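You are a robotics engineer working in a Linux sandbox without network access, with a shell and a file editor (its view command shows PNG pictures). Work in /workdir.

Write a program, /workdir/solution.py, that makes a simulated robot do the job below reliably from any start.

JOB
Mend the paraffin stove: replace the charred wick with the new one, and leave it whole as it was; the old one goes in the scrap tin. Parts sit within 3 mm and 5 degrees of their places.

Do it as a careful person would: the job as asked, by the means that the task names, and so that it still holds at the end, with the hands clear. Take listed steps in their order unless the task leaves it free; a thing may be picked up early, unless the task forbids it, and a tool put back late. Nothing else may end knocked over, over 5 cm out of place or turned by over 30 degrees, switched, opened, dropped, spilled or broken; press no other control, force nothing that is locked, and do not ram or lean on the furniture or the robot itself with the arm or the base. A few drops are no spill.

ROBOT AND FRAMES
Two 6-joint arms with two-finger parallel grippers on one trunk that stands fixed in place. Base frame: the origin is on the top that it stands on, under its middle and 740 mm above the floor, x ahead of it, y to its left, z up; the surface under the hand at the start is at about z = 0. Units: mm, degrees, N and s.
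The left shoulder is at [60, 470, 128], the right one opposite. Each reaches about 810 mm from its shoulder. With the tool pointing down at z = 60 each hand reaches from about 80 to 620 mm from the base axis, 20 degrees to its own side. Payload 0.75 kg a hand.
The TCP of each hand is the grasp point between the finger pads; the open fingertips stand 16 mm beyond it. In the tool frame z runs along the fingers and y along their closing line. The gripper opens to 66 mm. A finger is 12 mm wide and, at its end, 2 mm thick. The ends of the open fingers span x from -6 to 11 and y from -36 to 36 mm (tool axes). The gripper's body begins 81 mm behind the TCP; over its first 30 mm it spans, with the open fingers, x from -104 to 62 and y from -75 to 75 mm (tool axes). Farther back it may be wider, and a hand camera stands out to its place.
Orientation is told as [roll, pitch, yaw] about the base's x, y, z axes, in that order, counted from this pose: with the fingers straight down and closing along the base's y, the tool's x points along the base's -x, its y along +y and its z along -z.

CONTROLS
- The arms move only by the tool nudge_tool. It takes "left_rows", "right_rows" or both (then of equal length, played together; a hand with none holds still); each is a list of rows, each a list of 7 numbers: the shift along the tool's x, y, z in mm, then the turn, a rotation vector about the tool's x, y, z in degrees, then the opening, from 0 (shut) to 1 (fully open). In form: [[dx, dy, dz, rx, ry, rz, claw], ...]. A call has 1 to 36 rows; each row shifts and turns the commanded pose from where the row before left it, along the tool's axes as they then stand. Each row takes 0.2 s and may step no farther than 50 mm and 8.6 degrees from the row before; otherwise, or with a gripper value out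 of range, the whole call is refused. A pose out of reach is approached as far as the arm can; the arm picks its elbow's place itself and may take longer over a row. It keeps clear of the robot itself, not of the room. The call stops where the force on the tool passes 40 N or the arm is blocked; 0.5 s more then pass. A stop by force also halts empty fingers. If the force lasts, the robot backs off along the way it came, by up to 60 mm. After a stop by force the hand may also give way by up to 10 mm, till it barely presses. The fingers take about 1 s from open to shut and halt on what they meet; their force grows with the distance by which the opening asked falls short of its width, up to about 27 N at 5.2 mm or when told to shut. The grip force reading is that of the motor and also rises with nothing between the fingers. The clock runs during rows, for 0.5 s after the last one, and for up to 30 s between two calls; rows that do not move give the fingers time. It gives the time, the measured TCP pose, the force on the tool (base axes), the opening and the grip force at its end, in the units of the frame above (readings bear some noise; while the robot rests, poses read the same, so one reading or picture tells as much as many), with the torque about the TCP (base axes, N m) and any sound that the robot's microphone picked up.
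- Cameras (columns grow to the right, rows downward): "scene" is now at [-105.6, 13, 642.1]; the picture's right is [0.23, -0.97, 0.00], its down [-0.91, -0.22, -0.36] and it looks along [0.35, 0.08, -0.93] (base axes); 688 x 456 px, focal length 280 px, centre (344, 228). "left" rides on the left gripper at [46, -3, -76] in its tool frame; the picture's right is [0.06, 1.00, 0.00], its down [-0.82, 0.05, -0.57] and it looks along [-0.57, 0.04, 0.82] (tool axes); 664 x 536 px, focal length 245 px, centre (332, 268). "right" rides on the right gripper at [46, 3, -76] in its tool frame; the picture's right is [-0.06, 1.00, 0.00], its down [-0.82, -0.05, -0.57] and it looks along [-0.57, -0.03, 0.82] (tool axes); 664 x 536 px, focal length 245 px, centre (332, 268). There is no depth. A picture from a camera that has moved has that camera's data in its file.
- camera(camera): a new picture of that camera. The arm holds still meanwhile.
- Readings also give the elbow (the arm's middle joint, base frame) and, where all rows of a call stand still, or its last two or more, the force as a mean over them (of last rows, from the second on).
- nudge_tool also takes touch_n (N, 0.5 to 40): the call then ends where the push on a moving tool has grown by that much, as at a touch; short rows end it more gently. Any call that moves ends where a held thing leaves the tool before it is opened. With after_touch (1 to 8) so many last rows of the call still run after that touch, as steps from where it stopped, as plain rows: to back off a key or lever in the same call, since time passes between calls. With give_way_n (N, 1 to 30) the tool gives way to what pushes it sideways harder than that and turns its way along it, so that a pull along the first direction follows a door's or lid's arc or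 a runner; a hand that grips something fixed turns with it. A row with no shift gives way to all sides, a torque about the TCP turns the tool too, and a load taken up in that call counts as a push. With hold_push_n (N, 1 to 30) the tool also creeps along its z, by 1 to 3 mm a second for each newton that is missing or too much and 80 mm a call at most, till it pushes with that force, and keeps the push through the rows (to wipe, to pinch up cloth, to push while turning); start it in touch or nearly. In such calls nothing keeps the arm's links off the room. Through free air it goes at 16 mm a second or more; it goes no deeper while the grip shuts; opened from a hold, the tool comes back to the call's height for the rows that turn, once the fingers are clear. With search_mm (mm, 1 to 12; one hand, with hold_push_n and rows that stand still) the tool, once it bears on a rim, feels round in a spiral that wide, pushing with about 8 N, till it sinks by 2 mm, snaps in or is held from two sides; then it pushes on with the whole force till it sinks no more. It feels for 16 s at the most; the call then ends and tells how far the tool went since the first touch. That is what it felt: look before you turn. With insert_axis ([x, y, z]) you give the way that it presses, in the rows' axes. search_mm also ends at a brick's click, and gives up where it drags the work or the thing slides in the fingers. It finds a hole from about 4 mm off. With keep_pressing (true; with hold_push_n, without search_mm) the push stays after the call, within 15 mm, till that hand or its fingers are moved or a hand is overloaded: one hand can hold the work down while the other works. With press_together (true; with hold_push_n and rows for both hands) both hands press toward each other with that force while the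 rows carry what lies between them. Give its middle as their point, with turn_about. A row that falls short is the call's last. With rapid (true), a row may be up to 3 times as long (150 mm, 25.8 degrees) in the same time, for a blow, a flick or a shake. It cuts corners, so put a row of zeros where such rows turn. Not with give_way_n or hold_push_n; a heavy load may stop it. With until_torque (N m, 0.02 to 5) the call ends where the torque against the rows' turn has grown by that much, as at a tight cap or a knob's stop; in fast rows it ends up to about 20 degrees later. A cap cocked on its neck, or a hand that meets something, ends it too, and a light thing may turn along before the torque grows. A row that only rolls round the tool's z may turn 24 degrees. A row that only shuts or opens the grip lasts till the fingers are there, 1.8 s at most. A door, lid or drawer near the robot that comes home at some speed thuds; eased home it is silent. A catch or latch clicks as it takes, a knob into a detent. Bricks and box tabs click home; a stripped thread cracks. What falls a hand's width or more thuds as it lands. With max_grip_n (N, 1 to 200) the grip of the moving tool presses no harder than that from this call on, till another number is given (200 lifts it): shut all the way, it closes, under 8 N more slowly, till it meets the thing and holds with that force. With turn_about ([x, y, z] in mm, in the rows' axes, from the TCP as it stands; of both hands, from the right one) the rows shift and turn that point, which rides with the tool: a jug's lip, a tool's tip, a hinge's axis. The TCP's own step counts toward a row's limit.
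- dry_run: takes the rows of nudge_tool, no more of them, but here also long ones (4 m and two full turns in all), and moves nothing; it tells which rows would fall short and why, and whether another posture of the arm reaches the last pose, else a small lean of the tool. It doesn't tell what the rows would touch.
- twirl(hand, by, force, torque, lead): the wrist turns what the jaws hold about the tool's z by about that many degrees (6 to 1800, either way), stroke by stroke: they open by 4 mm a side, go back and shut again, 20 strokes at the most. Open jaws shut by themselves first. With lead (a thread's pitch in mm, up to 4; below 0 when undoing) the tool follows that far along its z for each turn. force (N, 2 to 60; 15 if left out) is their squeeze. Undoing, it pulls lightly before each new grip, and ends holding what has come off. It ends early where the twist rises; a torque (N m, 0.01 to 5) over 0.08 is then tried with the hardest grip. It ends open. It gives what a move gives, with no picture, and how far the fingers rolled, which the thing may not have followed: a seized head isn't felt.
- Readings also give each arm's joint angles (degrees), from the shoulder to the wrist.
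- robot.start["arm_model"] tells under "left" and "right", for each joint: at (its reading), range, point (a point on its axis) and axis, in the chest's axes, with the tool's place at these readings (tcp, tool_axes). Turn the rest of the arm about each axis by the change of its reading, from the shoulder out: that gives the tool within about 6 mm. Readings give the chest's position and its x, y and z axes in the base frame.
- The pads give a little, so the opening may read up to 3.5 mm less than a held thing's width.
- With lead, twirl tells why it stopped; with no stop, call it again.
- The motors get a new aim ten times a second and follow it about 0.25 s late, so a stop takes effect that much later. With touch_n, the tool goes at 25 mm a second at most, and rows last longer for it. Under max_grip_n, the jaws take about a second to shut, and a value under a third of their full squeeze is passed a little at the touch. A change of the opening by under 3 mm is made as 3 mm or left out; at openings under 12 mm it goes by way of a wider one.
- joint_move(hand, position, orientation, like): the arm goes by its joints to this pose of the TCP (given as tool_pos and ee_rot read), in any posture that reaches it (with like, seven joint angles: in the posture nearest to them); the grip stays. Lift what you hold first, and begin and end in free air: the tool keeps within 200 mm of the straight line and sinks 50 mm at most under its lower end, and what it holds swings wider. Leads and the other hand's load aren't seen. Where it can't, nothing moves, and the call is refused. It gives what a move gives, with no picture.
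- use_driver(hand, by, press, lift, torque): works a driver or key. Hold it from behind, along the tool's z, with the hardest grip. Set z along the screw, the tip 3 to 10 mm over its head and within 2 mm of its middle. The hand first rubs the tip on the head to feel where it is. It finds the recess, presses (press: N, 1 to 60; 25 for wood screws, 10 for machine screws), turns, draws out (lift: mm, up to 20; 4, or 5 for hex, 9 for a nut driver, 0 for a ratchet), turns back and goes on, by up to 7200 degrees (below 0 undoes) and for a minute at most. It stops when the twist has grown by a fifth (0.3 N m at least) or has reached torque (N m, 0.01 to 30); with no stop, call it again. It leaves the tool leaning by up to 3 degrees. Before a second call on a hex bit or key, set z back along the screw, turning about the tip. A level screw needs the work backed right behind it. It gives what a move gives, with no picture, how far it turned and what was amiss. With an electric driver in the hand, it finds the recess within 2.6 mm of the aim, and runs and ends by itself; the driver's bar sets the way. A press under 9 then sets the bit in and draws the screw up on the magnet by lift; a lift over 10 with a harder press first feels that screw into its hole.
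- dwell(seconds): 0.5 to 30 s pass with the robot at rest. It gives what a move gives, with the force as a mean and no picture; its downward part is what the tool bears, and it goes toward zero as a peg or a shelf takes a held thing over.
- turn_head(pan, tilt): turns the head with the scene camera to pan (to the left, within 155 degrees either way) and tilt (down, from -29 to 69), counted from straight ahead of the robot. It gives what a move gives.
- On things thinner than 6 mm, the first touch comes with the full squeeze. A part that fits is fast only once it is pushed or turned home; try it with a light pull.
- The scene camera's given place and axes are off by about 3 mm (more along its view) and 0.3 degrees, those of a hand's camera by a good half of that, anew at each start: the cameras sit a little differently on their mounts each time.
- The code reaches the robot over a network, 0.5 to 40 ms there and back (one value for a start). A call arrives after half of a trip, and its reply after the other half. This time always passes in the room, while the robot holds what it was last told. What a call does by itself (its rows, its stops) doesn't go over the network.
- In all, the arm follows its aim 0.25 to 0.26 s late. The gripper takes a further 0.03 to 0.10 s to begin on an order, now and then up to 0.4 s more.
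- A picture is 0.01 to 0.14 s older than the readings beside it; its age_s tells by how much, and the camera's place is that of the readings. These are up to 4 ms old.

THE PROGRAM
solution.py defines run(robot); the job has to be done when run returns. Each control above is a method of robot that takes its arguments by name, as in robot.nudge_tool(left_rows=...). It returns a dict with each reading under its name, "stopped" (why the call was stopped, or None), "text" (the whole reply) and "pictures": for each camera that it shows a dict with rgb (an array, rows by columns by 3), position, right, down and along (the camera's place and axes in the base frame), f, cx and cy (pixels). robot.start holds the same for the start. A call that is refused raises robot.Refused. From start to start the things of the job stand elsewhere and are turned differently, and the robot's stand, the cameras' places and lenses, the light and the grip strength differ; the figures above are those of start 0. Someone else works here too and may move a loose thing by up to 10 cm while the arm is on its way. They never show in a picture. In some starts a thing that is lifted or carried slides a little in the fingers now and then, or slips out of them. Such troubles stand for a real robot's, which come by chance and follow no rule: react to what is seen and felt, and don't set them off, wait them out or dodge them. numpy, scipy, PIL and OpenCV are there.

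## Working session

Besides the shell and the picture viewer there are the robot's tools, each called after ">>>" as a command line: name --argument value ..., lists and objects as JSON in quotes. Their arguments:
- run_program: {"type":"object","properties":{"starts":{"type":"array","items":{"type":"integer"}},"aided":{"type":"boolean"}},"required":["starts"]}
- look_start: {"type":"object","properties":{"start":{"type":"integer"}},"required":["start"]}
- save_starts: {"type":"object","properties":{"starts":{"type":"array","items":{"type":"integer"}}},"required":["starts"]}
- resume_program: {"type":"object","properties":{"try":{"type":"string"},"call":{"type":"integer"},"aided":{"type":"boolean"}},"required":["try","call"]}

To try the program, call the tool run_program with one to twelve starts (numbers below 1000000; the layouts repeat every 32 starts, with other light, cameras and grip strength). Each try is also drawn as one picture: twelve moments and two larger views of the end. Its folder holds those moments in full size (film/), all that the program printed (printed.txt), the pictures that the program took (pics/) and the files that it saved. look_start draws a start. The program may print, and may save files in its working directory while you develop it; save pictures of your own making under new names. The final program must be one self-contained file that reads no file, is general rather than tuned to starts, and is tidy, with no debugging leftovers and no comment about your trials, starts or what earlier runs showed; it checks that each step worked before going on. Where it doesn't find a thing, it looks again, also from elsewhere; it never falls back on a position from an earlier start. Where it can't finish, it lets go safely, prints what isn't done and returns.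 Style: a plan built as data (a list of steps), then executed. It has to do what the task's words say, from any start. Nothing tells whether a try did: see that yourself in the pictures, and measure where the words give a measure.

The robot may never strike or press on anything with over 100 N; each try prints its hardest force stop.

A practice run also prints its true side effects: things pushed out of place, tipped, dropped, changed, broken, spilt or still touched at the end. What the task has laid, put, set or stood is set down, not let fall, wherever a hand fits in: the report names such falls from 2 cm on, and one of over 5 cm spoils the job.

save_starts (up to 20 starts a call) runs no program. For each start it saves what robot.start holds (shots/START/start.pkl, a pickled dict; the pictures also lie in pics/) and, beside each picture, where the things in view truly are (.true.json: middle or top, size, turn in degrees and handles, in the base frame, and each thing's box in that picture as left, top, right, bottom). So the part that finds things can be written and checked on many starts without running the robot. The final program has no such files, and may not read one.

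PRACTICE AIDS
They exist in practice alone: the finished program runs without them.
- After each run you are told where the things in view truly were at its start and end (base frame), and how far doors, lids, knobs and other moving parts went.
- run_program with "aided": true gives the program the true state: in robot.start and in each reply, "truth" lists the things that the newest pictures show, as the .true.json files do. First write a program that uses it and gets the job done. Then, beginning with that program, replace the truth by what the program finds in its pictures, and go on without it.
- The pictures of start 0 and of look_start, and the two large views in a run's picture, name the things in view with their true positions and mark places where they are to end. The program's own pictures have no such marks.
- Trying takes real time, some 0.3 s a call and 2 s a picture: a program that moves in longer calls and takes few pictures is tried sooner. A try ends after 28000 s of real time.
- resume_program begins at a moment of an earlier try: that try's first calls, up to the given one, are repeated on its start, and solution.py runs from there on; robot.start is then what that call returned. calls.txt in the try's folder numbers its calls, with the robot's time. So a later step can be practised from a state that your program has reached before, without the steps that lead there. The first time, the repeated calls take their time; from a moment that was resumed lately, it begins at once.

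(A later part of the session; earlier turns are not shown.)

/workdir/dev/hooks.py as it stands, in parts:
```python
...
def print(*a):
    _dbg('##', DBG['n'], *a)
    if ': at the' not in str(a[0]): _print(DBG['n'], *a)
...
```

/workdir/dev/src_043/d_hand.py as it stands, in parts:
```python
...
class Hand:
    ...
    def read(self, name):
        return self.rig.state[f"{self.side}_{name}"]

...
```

```bash
cd /workdir; md5sum solution.py dev/solution_043.py; wc -l solution.py; ls runs | tail -14; cat dev/tank.py; cat dev/stack.py
```

```text
bec5385a981e77a5c74444652300b28a  solution.py
bec5385a981e77a5c74444652300b28a  dev/solution_043.py
1750 solution.py
041_start65889
042_start45389
043_start66914
043_start67939
043_start68964
043_start69989
043_start71014
043_start72039
043_start73064
043_start74089
043_start75114
043_start76139
043_start77164
043_start78189
"""how far the tank slid, from the head's pictures; and the visible parts against its axis"""
from R import *
END={54614:(100,(171,97),(172,98),(172,99)),55639:(100,(171,98),(171,98),(171,98)),56664:(100,(170,101),(171,100),(171,101)),
57689:(0,(170,0),(170,-1),(170,0)),58714:(0,(170,-2),(171,-2),(169,-2)),59739:(100,(171,96),(171,96),(172,97)),60764:(100,(170,98),(171,98),(170,99)),
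61789:(50,(170,51),(170,50),(170,50)),62814:(100,(173,99),(171,98),(171,98)),63839:(50,(170,51),(171,51),(170,51)),64864:(100,(171,99),(171,100),(170,100)),65889:(50,(170,50),(168,50),(169,51))}
for st,(y,*parts) in END.items():
    fs=sorted(glob.glob(f'/workdir/runs/041_start{st}/pics/*scene.png'),key=lambda f:int(f.split('/')[-1].split('_')[0]))[1:]
    def where(f,T,cov):
        p=loadpic(f[:-4]); v=View(p); cam=camera_pose(p); b=into_camera(cam,T[:3,3]); C=inverse(cam)
        m=v.match([(TANK,C@T)],b@cov@b.T,[(DRUM,C@raised(T,72)),(SUPPORT,C@raised(T,232))]); return cam@m.motion@C@T,m.score
    T0,_=where(fs[0],upright((170,y,0)),spread(.3,4))
    a=[where(f,T0,spread(.01,(3,3,.01))) for f in fs[:2]]; b=[where(f,T0,spread(.01,(3,3,.01))) for f in fs[-1:]]
    A=np.mean([T[:2,3] for T,_ in a],0); d=b[0][0][:2,3]-A
    print(st,fs[-1][-13:],'slid',d.round(1),'sc',[round(s,2) for _,s in a+b],'spreader, drum, support off by',[round(float(np.linalg.norm(np.array(p)-(170,y)-d)),1) for p in parts])
"""the inner parts against the tank's axis, from the watching hand's first picture and the one after the spreader"""
from R import *
Y={54614:100,55639:100,56664:100,57689:0,58714:0,59739:100,60764:100,61789:50,62814:100,63839:50,64864:100,65889:50}
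N=['new wick','collar','inner flame tube','outer flame tube','flame spreader']
for st,y in Y.items():
    fs=sorted(glob.glob(f'/workdir/runs/041_start{st}/pics/*right.png'),key=lambda f:int(f.split('/')[-1].split('_')[0]))
    allf=sorted(glob.glob(f'/workdir/runs/041_start{st}/pics/*.png'),key=lambda f:int(f.split('/')[-1].split('_')[0]))
    num=lambda f:int(f.split('/')[-1].split('_')[0])
    w=next(a for a,b,c in zip(allf,allf[1:],allf[2:]) if 'right' in a and 'left' in b and 'right' in c and num(c)-num(a)<=3 and num(a)>300)
    for f in (fs[fs.index(w)-1],w):
        p=loadpic(f[:-4]); v=View(p); cam=camera_pose(p); C=inverse(cam); T=upright((170,y,0))
        mount=inverse(pose((0,0,0),np.eye(3)))@pose((46,3,-76),Rotation.from_matrix(np.c_[[-.06,1,0],[-.82,-.05,-.57],[-.57,-.03,.82]]).as_matrix())
        v.mask_fingers(mount,66 if f==w else 31.5)
        its=[(TANK,C@T)]+[(PARTS[n].shape,C@raised(T,PARTS[n].seat)) for n in N]
        m=v.match(its,spread(3,8)); its=[(s,m.motion@X) for s,X in its]; sc=[0]*6
        for rep in range(2):
            for i in range(6):
                b=into_camera(inverse(its[i][1]),np.zeros(3))
                m=v.match([its[i]],b@(spread(1,2) if i==0 else spread(.05,(2,2,.1)))@b.T,its[:i]+its[i+1:]); sc[i]=m.score
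                if i==0: its=[(s,m.motion@X) for s,X in its]
                else: its[i]=(its[i][0],m.motion@its[i][1])
        print(st,num(f),f'tank {sc[0]:.2f}',' | '.join(f"{n[:6]} {(inverse(its[0][1])@X)[:2,3].round(1)} {s:.2f}" for n,(_,X),s in zip(N[1:],its[2:],sc[2:])))
```

```bash
cd /workdir; python3 - <<'E'
import glob
from PIL import Image, ImageDraw
fs=sorted(glob.glob('runs/043_*/film.png'))
print(len(fs), Image.open(fs[0]).size)
W,H=604,400
m=Image.new('RGB',(W*3,H*4))
for i,f in enumerate(fs):
    im=Image.open(f).convert('RGB').crop((18,600,622,1000))
    ImageDraw.Draw(im).text((5,385),f.split('/')[1],fill=(255,255,0))
    m.paste(im,((i%3)*W,(i//3)*H))
m.save('pics/ends043.png')
E
```

```text
12 (1280, 1000)
```

View /workdir/pics/ends043.png

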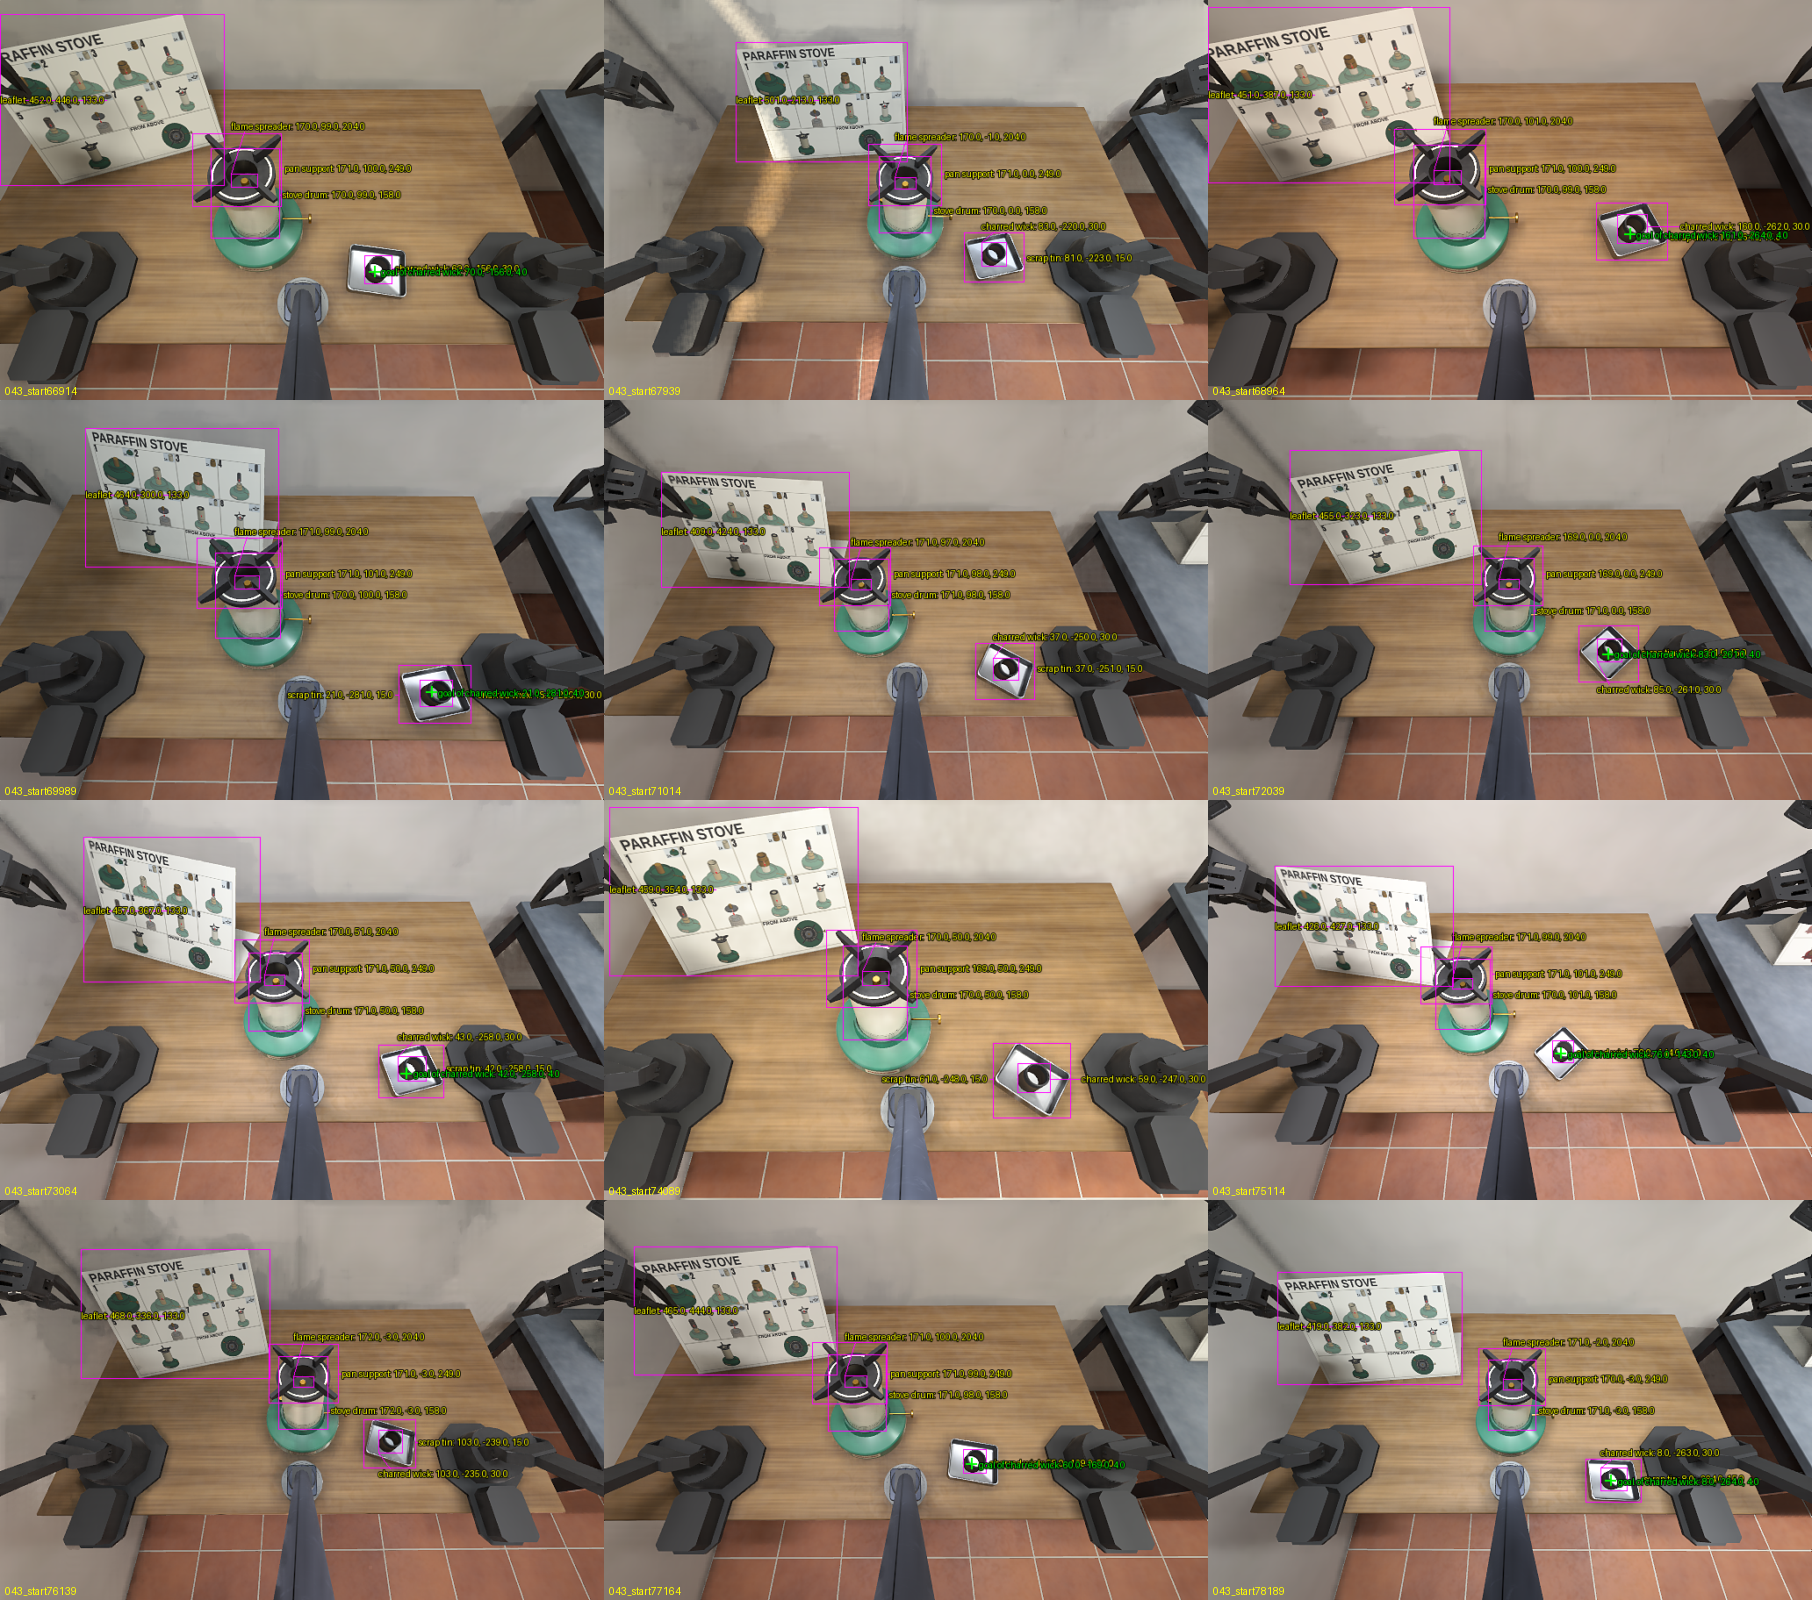

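```bash
cd /workdir/dev; python3 - <<'E'
import re
s=open('tank.py').read()
a=s.index('END={'); b=s.index('for st,')
s=s[:a]+"""END={66914:(100,(170,99),(170,99),(171,100)),67939:(0,(170,-1),(170,0),(171,0)),68964:(100,(170,101),(170,99),(171,100)),69989:(100,(171,99),(170,100),(171,101)),71014:(100,(171,97),(171,98),(171,98)),72039:(0,(169,0),(171,0),(169,0)),73064:(50,(170,51),(171,50),(171,50)),74089:(50,(170,50),(170,50),(169,50)),75114:(100,(171,99),(170,101),(171,101)),76139:(0,(172,-3),(172,-3),(171,-3)),77164:(100,(171,100),(171,98),(171,99)),78189:(0,(171,-2),(171,-3),(170,-3))}\n"""+s[b:]
open('tank43.py','w').write(s.replace('041_','043_'))
E
python3 tank43.py; cat ../runs/043_start77164/printed.txt; ls ../src; wc -l ../src/*
```

```text
66914 702_scene.png slid [-0.   0.1] sc [0.76, 0.75, 0.73] spreader, drum, support off by [1.1, 1.1, 1.0]
67939 706_scene.png slid [ 0.3 -1.3] sc [0.68, 0.7, 0.72] spreader, drum, support off by [0.5, 1.3, 1.5]
68964 650_scene.png slid [ 0. -0.] sc [0.79, 0.79, 0.78] spreader, drum, support off by [1.0, 1.0, 1.0]
69989 678_scene.png slid [ 0.4 -0.7] sc [0.76, 0.74, 0.73] spreader, drum, support off by [0.7, 0.8, 1.8]
71014 653_scene.png slid [ 0.9 -2.6] sc [0.64, 0.65, 0.65] spreader, drum, support off by [0.4, 0.7, 0.7]
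72039 804_scene.png slid [-0.2  0.2] sc [0.7, 0.7, 0.73] spreader, drum, support off by [0.8, 1.2, 0.8]
73064 651_scene.png slid [ 0.  -0.2] sc [0.72, 0.69, 0.66] spreader, drum, support off by [1.2, 1.0, 1.0]
74089 768_scene.png slid [-0.  -0.2] sc [0.77, 0.78, 0.79] spreader, drum, support off by [0.2, 0.2, 1.0]
75114 649_scene.png slid [ 0.1 -0.2] sc [0.71, 0.73, 0.7] spreader, drum, support off by [1.2, 1.2, 1.6]
76139 656_scene.png slid [ 0.7 -2.7] sc [0.64, 0.64, 0.65] spreader, drum, support off by [1.3, 1.3, 0.4]
77164 935_scene.png slid [ 0.4 -1.7] sc [0.67, 0.64, 0.65] spreader, drum, support off by [1.7, 0.7, 0.9]
78189 642_scene.png slid [ 0.5 -2.2] sc [0.67, 0.64, 0.7] spreader, drum, support off by [0.6, 0.9, 0.9]
pan support: at the table
drum: at the table
flame spreader: at the table
outer flame tube: at the table
inner flame tube: at the table
collar: the charred wick comes along with it
collar: the charred wick comes along with it
collar: the charred wick comes along with it
collar: the charred wick comes along with it
collar: the charred wick comes along with it
collar: at the table
charred wick: at the scrap tin
new wick: at the stove
collar: at the stove
inner flame tube: at the stove
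outer flame tube: at the stove
flame spreader: at the stove
drum: at the stove
pan support: at the stove
a_core.py
b_vision.py
c_parts.py
d_hand.py
e_table.py
f_job.py
  211 ../src/a_core.py
  358 ../src/b_vision.py
  134 ../src/c_parts.py
  279 ../src/d_hand.py
  252 ../src/e_table.py
  516 ../src/f_job.py
 1750 total
```

```bash
cd /workdir; cat src/f_job.py
```

```text
# ---------------------------------------------------------------- the job

@dataclass(frozen=True)
class Step:
    part: str
    target: str  # "table", "scrap tin" or "stove"
    side: str  # the hand that is tried first


def make_plan():
    """The parts come off from the top down, the wicks are swapped, and the parts go back in reverse."""
    stripped = [("pan support", "right"), ("drum", "left"), ("flame spreader", "right"),
                ("outer flame tube", "right"), ("inner flame tube", "right"), ("collar", "right")]
    return [*(Step(part, "table", side) for part, side in stripped),
            Step("charred wick", "scrap tin", "right"),
            Step("new wick", "stove", "left"),
            *(Step(part, "stove", side) for part, side in reversed(stripped))]


@dataclass
class Move:
    """One way to carry a part to a place."""
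    cost: float
    hand: Hand
    grip: np.ndarray  # the tool's pose in the part's frame
    base: Thing  # the stove, the tin, or None for the table
    spot: np.ndarray  # the part's pose on that base

    @property
    def goal(self):
        return self.base.pose @ self.spot if self.base else self.spot


TRIES, KNOCKS = 10, 3  # after so many of either, a step is given up
OFF_AXIS = (0.0, 1.9, 2.2, 2.5)  # how far off a part may sit, by its seatings; falling into place doesn't count
HOVER = 14.0  # the room under a part that is carried over something
TIN_FLOOR = 4.0
HOME = np.array([250.0, 420.0, 350.0])
EXACT = np.zeros((6, 6))
LYING = spread((2, 2, 10), (6, 6, 1))  # how loosely a part that has fallen over is known


def misfit(T, goal):
    """How far a part is from a pose: sideways, upward, and in tilt."""
    off = inverse(goal) @ T
    return math.hypot(*off[:2, 3]), off[2, 3], tilt(off)


class Job:
    def __init__(self, robot):
        self.rig = Rig(robot)
        self.hands = {side: Hand(self.rig, side, robot.start["pictures"][side]) for side in SIDES}
        self.table = Table(self.rig, list(self.hands.values()))
        self.mishaps = []  # tool poses at which something went wrong

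    def other(self, hand):
        return next(other for other in self.hands.values() if other is not hand)

    def holder(self, part):
        return next((hand for hand in self.hands.values() if hand.held is part), None)

    # -- the steps

    def prepare(self):
        """Finds everything, and lets each hand learn its own errors from a safe distance."""
        for hand in self.hands.values():
            hand.calibrate(self.rig.robot.start["pictures"][hand.side])
        if self.table.find_all():
            for hand in self.hands.values():
                self.rest(hand)
            missing = [thing.name for thing in self.table.find_all() if thing is not self.table.leaflet]
            if missing:
                raise Trouble("can't find the " + " or the ".join(missing))
        for hand in sorted(self.hands.values(), key=lambda hand: hand.side):
            self.rest(self.other(hand))
            for back, height, lean in ((220, 340, 35), (130, 310, 22)):
                self.travel(hand, self.lookout(hand, self.table.stove.place, back, height, lean))
                self.sight(hand, self.table.stove, tries=2)

    def perform(self, step):
        """Does a step, over again if need be, till it is seen to be done."""
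        part, troubles, knocks = self.table.parts[step.part], 0, self.rig.knocks
        for _ in range(TRIES):
            if self.rig.knocks - knocks >= KNOCKS:
                break
            try:
                if troubles:
                    self.recover(part, thorough=troubles > 1)
                self.table.refresh()
                if part.lost:
                    self.search(part)
                if not self.done(step):
                    move = self.choose(part, step)
                    if not move.hand.held:
                        self.take(move.hand, part, move.grip)
                    (self.fit if move.base is self.table.stove else self.set_down)(move.hand, part, move)
                if self.done(step):
                    return
            except Trouble as trouble:
                print(f"{part.name}: {trouble}")
                self.mishaps += [hand.pose() for hand in self.hands.values()]
                troubles += 1
        raise Trouble(f"the {part.name} doesn't get to the {step.target}")

    def done(self, step):
        part = self.table.parts[step.part]
        if part.lost or self.holder(part) or (part.base.name if part.base else "table") != step.target:
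            return False
        if step.target == "stove":
            return self.seated(part)
        return step.target == "scrap tin" or tilt(part.pose) < 10

    def seated(self, part):
        sideways, height, slant = misfit(part.pose, self.table.seat(part))
        return sideways < OFF_AXIS[min(part.seatings, 3)] and abs(height) < 2.5 and slant < 3

    def recover(self, part, thorough):
        """Backs off after any trouble."""
        for hand in self.hands.values():
            if self.resting(hand) and not hand.held:
                continue
            hand.relax()
            hand.run([], rest=4)
            if hand.held and not hand.grips(hand.held):
                self.follow_fall(hand)
            if not hand.held:
                hand.set_gap(max(part.fit.opening, hand.read("finger_gap")))
            self.get_clear(hand)
        for hand in self.hands.values():
            if thorough or not hand.held:
                self.rest(hand)

    def follow_fall(self, hand):
        """Notes that a part has slipped out of the fingers, and looks for it under them."""
        part = hand.held
        print(f"the {part.name} has slipped out")
        part.pose, part.lost, part.seatings, hand.held = hand.load(), True, 0, None
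        hand.set_gap(part.fit.opening)
        self.find_fallen(hand, part, hand.look())

    def find_fallen(self, hand, part, view):
        """Looks for a lost part on whatever lies under the place where it last was."""
        stove, tin, last = self.table.stove, self.table.tin, part.pose
        below = last[:3, 3] * [1, 1, 0]
        landings = [(None, below, standing(8, 10))]
        if np.linalg.norm(below - tin.place) < 40:
            landings = [(tin, below + TIN_FLOOR * UP, standing(8, 10))]
        if np.linalg.norm(below - stove.place) < 25:
            landings = [(stove, stove.place + height * UP, spread(5, (3, 3, 8)))
                        for height in (part.fit.seat, part.fit.mouth, self.table.top(stove, part))]
        for base, foot, looseness in landings:
            part.base, part.pose = base, upright(foot, heading(last))
            if hand.find(view, [part], self.table.near(foot), looseness, least=0.55):
                part.lost = False
                return True
        part.base, part.pose = landings[0][0], upright(landings[0][1], heading(last))
        return False

    def search(self, part):
        """Looks for a lost part with the head, and then with each hand from above."""
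        table = self.table
        if any(table.search(part, *table.look(head), all_over=True) for head in HEAD_POSES):
            return
        for hand in self.hands.values():
            post = self.lookout(hand, part.place * [1, 1, 0], 110, 290, 15)
            room = table.clearance(hand, [post], FULL_GAP)
            if room is not None and room[0] > 15:
                self.travel(hand, post)
                view = hand.look()
                found = (self.find_fallen(hand, part, view)
                         or table.search(part, view, hand.pose() @ hand.mount, all_over=False))
                self.rest(hand)
                if found:
                    return
        raise Trouble("it is nowhere to be seen")

    def finish(self):
        """Puts down whatever is still held, and takes the hands away."""
        for hand in self.hands.values():
            for action in (self.park_load, self.shed_load, self.rest):
                try:
                    action(hand)
                except Trouble as trouble:
                    print(f"while leaving off: {trouble}")

    def park_load(self, hand):
        if hand.held:
            self.recover(hand.held, thorough=False)
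        if hand.held:
            self.perform(Step(hand.held.name, "table", hand.side))

    def shed_load(self, hand):
        """Lowers a part till something bears it, wherever that is, and lets go."""
        if hand.held:
            hand.slide(hand.hold[:3, 3], -15, step=5)
            self.let_go(hand, None)

    # -- choosing

    def choose(self, part, step):
        """The best way to bring the part to its target, or else to a spot from which that can be done."""
        stove, tin, holder = self.table.stove, self.table.tin, self.holder(part)
        hands = [holder] if holder else sorted(self.hands.values(), key=lambda hand: hand.side != step.side)
        if step.target != "table" and not part.toppled:
            base, height = (stove, part.fit.seat) if step.target == "stove" else (tin, TIN_FLOOR)
            for hand in hands:
                self.rest(self.other(hand))
                move = self.best_move(hand, part, base, pose(height * UP))
                if move:
                    return move
        for slant in sorted({part.fit.released, part.fit.lies}):
            for hand in hands:
                self.rest(self.other(hand))
                best = None
                for cost, spot in self.table.parking(part, self.working_room(), step.side):
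                    if best and cost + (5 if part.toppled else 0.5) > best.cost:
                        break
                    best = self.best_move(hand, part, None, pose(spot), slant, cost, best)
                if best:
                    return best
        raise Trouble("no hand can get at it")

    def best_move(self, hand, part, base, spot, slant=0.0, cost=0.0, best=None):
        """The handiest grip for both ends of a move; on the stove, a part is given its old turn if it can be."""
        fit = part.fit
        goal = base.pose @ spot if base else spot
        turns, tipped = {a: upright((0, 0, 0), a) for a in range(0, 360, 15)}, part.shape.tipped(slant)
        square = [a for a in turns if a % 90 == 0 or not fit.finned]
        keeps_turn = base is self.table.stove and part.name != "new wick"
        for grip_cost, grip in [(0, inverse(hand.hold))] if hand.held else fit.grips():
            if best and cost + grip_cost >= best.cost:
                break
            takes = {0: 0} if hand.held else {a: self.awkwardness(hand, part, part.base, part.pose, turns[a] @ grip)
                                              for a in ([0] if part.toppled else square)}
            if min(takes.values()) == math.inf:
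                continue
            puts = {b: self.awkwardness(hand, part, base, goal @ turns[b] @ tipped, grip)
                    for b in (square if base else turns)}
            total, a, b = min((cost + grip_cost + takes[a] + puts[b] + 3 * (keeps_turn and a != b), a, b)
                              for a in takes for b in puts)
            if total < (best.cost if best else math.inf):
                best = Move(total, hand, turns[a] @ grip, base, spot @ turns[(b - a) % 360] @ tipped)
        return best

    def awkwardness(self, hand, part, base, place, grip):
        """What it costs to hold a part by this grip, from its place up to where it is clear of its base."""
        lift = max(self.table.top(base, part) + HOVER - place[2, 3], 45)
        tools = [raised(place, height) @ grip for height in (0, lift / 2, lift + 5)]
        joints = [joints_for(hand.side, T) for T in tools]
        spare = min(map(ease, joints))
        if spare < 3 or np.abs(joints[0][[3, 5]]).max() > (165 if part.toppled else 140):
            return math.inf
        ignore = [part, *(self.table.group(base) if base else ())]
        room = self.table.clearance(hand, tools, part.fit.opening, ignore=ignore).min()
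        if room < 6:
            return math.inf
        mishaps = sum(apart(T, tools[1], 200) < 70 for T in self.mishaps)
        mishaps += 4 * sum(apart(T, tools[2], 200) < 70 for T in self.table.dead_ends)
        return np.abs(joints[0][[3, 5]]).sum() / 70 + max(30 - room, 0) / 5 + max(15 - spare, 0) / 4 + mishaps

    def working_room(self):
        """The bulk of the arms at their lowest work, which parked parts must leave free."""
        table, balls = self.table, []
        wick = table.parts["new wick"]
        for side, thing, height in (("left", table.stove, 110), ("right", table.stove, 110),
                                    ("right", table.tin, 40), ("left", wick, 40)):
            if thing.base is None:
                tool = pose(thing.place + height * UP, tool_axes(bearing(side, thing.place), 30))
                balls += arm_balls(side, joints_for(side, tool), FULL_GAP)
        return np.vstack(balls)

    # -- getting about

    def travel(self, hand, goal):
        if apart(hand.pose(), goal, 60) > 3:
            hand.follow(self.table.route(hand, goal))

    @staticmethod
    def resting(hand):
        return np.linalg.norm(hand.pose()[:3, 3] - HOME * [1, SIDES[hand.side], 1]) < 30

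    def rest(self, hand):
        """Takes a hand out of the other's way, and out of the head camera's."""
        if not self.resting(hand):
            place, lean = HOME * [1, SIDES[hand.side], 1], 180 - tilt(hand.pose()) if hand.held else 25
            self.travel(hand, pose(place, tool_axes(bearing(hand.side, place), lean)))

    def get_clear(self, hand, least=0):
        """Lifts the fingers, or what they hold, straight up till they are clear of everything."""
        start, rooms = hand.pose(), {}
        for lift in range(least, 200, 3):
            room = self.table.clearance(hand, [raised(start, lift)], hand.read("finger_gap"), hand.burden())
            rooms[lift] = math.inf if room is None else room[0]
            if rooms[lift] >= HOVER - 2:
                break
        for _ in range(3):
            if hand.slide(PAD, carry(start, PAD)[2] + max(rooms, key=rooms.get)):
                return
            hand.shake()
        raise Trouble(f"the {hand.side} hand doesn't come free")

    @staticmethod
    def lookout(hand, place, back, height, lean, aside=0):
        azimuth = bearing(hand.side, place) + aside
        return pose(place + turn("z", azimuth) @ [-back, 0, height], tool_axes(azimuth, lean))

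    # -- seeing

    def sight(self, hand, thing, view=None, looseness=EXACT, tries=1):
        """Finds the group that a thing belongs to, in the hand's camera."""
        for attempt in range(tries):
            others = self.table.near(thing.place) + [h.held for h in self.hands.values() if h.held]
            if hand.find(view or hand.look(), self.table.group(thing), others, looseness):
                return
            if attempt + 1 < tries:
                self.table.refresh()
        raise Trouble(f"the {hand.side} hand doesn't see the {thing.name}")

    def sight_part(self, hand, part, looseness):
        """Finds a part that is to be taken, with what it sits on."""
        view, others = hand.look(), self.table.near(part.place)
        lie = hand.other_lie(view, part, others) if part.toppled else None
        if lie is not None:
            part.pose = lie
            raise Trouble("it lies another way than it seemed to")
        if part.base:
            self.sight(hand, part, view, looseness)
        found = part.base or hand.find(view, self.table.group(part), others, looseness)
        if not (found and hand.sees(view, part, others)):
            part.lost = True
            self.table.mirages.append((part, part.pose))
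            raise Trouble("it isn't in its place")

    def sight_load(self, hand, base):
        """Finds the part in the fingers, and the stove or tin under it."""
        part, hold, view = hand.held, hand.hold, hand.look()
        others = self.table.near(hand.load()[:3, 3])
        if not hand.find_load(view, others):
            raise Trouble("it can't be made out in the fingers")
        if tilt(inverse(hold) @ hand.hold) > 15:
            raise Trouble("it has swung in the fingers")
        if base is self.table.tin:
            self.sight(hand, base, view, standing(4))
        elif base and not part.fit.pinched:
            self.sight(hand, base, view)
        elif base:
            watcher, part.pose = self.other(hand), hand.load()
            view = watcher.look()
            self.sight(watcher, base, view)
            if not watcher.find(view, [part], others, spread(1.5, 4), pivot=part.fit.pads * UP):
                raise Trouble("the other hand doesn't see it")
            hand.learn_load(part.pose)

    def post_watcher(self, hand):
        """Sets a hand where its camera sees the foot of what the other one fits."""
        posts = [self.lookout(hand, self.table.stove.place, back, height, 48, aside)
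                 for aside in (0, 15, -15, 30, -30) for back in (140, 120) for height in (170, 200)]
        rooms = [self.table.clearance(hand, [post], FULL_GAP, slack=5) for post in posts]
        hand.set_gap(FULL_GAP)
        self.travel(hand, posts[np.argmax([-99 if room is None else min(room[0], 30) for room in rooms])])
        self.sight(hand, self.table.stove)

    # -- handling

    def take(self, hand, part, grip):
        """Closes in on a part, looking again at each stage, and grips and lifts it."""
        fit = part.fit
        looseness = EXACT if part.base is self.table.stove else LYING if part.toppled else standing(4)
        over = carry(part.pose, part.shape.bulk()[:, :3])[:, 2].max() - carry(part.pose @ grip, PAD)[2] + 20
        before = raised(grip, 28 if part.toppled and fit.pinched else 0)  # a finger has to go in through the lid
        hand.claw = fit.opening / FULL_GAP
        self.travel(hand, raised(part.pose @ before, over + 15))
        self.sight_part(hand, part, looseness)
        hand.settle(hand.above(part.pose @ before, PAD, over - 4), PAD, 1.0)
        self.sight_part(hand, part, looseness / 9)
        if not hand.creep(PAD, carry(part.pose @ before, PAD), step=10):
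            raise Trouble("the fingers are held up on their way down")
        self.sight(hand, part, looseness=looseness / 9)
        hand.trim(PAD, carry(part.pose @ grip, PAD), 0.7)
        hand.set_gap(0, max_grip_n=fit.force)
        if not hand.grips(part):
            raise Trouble("the fingers have missed it")
        hand.held, hand.hold, part.base = part, inverse(hand.pose()) @ part.pose, None
        self.lift(hand)

    def lift(self, hand):
        """Lifts a part clear; if it drags another one along, both go back onto the stove."""
        part, height = hand.held, carry(hand.pose(), PAD)[2]
        inside = [t for t in self.table.near(part.place) if t.name == part.fit.drags
                  and np.linalg.norm(t.place - part.place) < 10]
        self.get_clear(hand, 50 if part.toppled else 20)
        self.sight_load(hand, None)
        self.get_clear(hand)
        if not all(hand.sees(hand.look(), t, [part, *self.table.near(t.place)]) for t in inside):
            for _ in range(2):
                hand.slide(PAD, height + 1, step=6)
                hand.shake()
            self.let_go(hand, self.table.stove)
            self.inspect(hand, part)
            raise Trouble(f"the {part.fit.drags} comes along with it")

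    def let_go(self, hand, base):
        part, opening = hand.held, hand.held.fit.opening
        hand.relax()
        part.pose, part.base, hand.held = hand.load(), base, None
        hand.set_gap(opening)
        self.get_clear(hand)

    def set_down(self, hand, part, move):
        """Stands the part on the table or in the tin."""
        self.travel(hand, raised(move.goal, self.table.top(move.base, part) + 30) @ inverse(hand.hold))
        self.sight_load(hand, move.base)
        if not move.base and self.table.refresh():
            raise Trouble("its spot has to be chosen anew")
        foot = hand.hold[:3, 3]
        hand.settle(hand.above(move.goal @ inverse(hand.hold), foot, 16), foot, 2.0)
        if hand.creep(foot, move.goal[:3, 3] + 2 * UP, step=4):
            hand.slide(foot, -15, step=2.5, patience=3.5)
        if not -12 < hand.load()[2, 3] - move.goal[2, 3] < 7:
            raise Trouble("it doesn't come to rest where it should")
        self.let_go(hand, move.base)
        if not part.toppled:
            part.pose = upright([*part.place[:2], TIN_FLOOR if move.base else 0], heading(part.pose))
        if not hand.find(hand.look(), [part], self.table.near(part.place), LYING if part.toppled else standing(3)):
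            part.lost = True
            raise Trouble("it isn't where it was set down")

    def fit(self, hand, part, move):
        """Lowers the part onto its seat on the stove."""
        fit, stove = part.fit, self.table.stove

        def at(height):
            return raised(move.goal, height - fit.seat) @ inverse(hand.hold)

        top = self.table.top(stove, part)
        self.travel(hand, at(top + HOVER + 6))
        if fit.pinched:
            self.post_watcher(self.other(hand))
        self.sight_load(hand, stove)
        if top > fit.mouth + 20:
            hand.settle(at(top + HOVER - 4), hand.hold[:3, 3], 1.5)
            hand.glide(at(fit.mouth + 22))
            self.sight_load(hand, stove)
        for _ in range(4):
            if self.line_up(hand, move, at(fit.mouth - 2)) and self.push_home(hand, move):
                break
            hand.relax()
            hand.slide(hand.hold[:3, 3], fit.mouth + 7)
            self.sight_load(hand, stove)
        else:
            raise Trouble("it doesn't go onto its seat")
        self.let_go(hand, stove)
        self.inspect(hand, part)

    def line_up(self, hand, move, entered):
        """Brings the part upright and just over the mouth of its seat; False if it doesn't come to rest there."""
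        foot = hand.hold[:3, 3]
        hand.settle(hand.above(entered, foot, 7), foot)
        for _ in range(4):
            self.sight_load(hand, move.base)
            sideways, _, slant = misfit(hand.load(), move.goal)
            if sideways < 0.6:
                return slant < 3
            hand.trim(hand.hold[:3, 3], move.goal[:3, 3] + (hand.held.fit.mouth + 5 - hand.held.fit.seat) * UP)
        return sideways < 1.2 and slant < 3

    def push_home(self, hand, move):
        """Through the mouth, and down onto the middle of the seat; False if it isn't then seen to sit there."""
        fit, foot, seat = hand.held.fit, hand.hold[:3, 3], move.goal[:3, 3]
        if not hand.creep(foot, seat + max(fit.mouth - 8 - fit.seat, 3) * UP, step=3):
            return False
        for _ in range(3):
            if hand.load()[2, 3] < fit.seat + 6 or hand.slide(foot, fit.seat + 5):
                break
            hand.shake()
        else:
            return False
        self.sight_load(hand, move.base)
        for _ in range(3):
            if misfit(hand.load(), move.goal)[0] > 0.9:
                hand.trim(hand.hold[:3, 3], seat + 3 * UP, tolerance=0.6, tries=3)
            hand.creep(hand.hold[:3, 3], seat, step=2)
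            self.sight_load(hand, move.base)
            sideways, height, _ = misfit(hand.load(), move.goal)
            if sideways < 1.3 and height < 2:
                return True
        return sideways < (3 if fit.pinched else 2) and height < 2.5  # a watching hand judges it less well

    def inspect(self, hand, part):
        """Measures how a part sits on the stove, now that it is let go."""
        view, seat = hand.look(), upright(self.table.seat(part)[:3, 3], heading(part.pose))
        rest = [t for t in self.table.group(part) if t is not part]
        part.pose = seat
        hand.find(view, rest, [part], EXACT)
        if not hand.find(view, [part], rest, spread(2, 2)):
            part.seatings = 0
            raise Trouble("it isn't seen on its seat")
        part.seatings += 1
        if self.seated(part):
            part.pose = upright([*(seat[:2, 3] + part.place[:2]) / 2, seat[2, 3]], heading(part.pose))


def run(robot):
    job, plan = Job(robot), make_plan()
    try:
        job.prepare()
        while plan:
            job.perform(plan[0])
            step = plan.pop(0)
            print(f"{step.part}: at the {step.target}")
    except Trouble as trouble:
        print(f"stopped: {trouble}")
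        print("not done: " + "; ".join(f"{step.part} to the {step.target}" for step in plan))
    job.finish()
```

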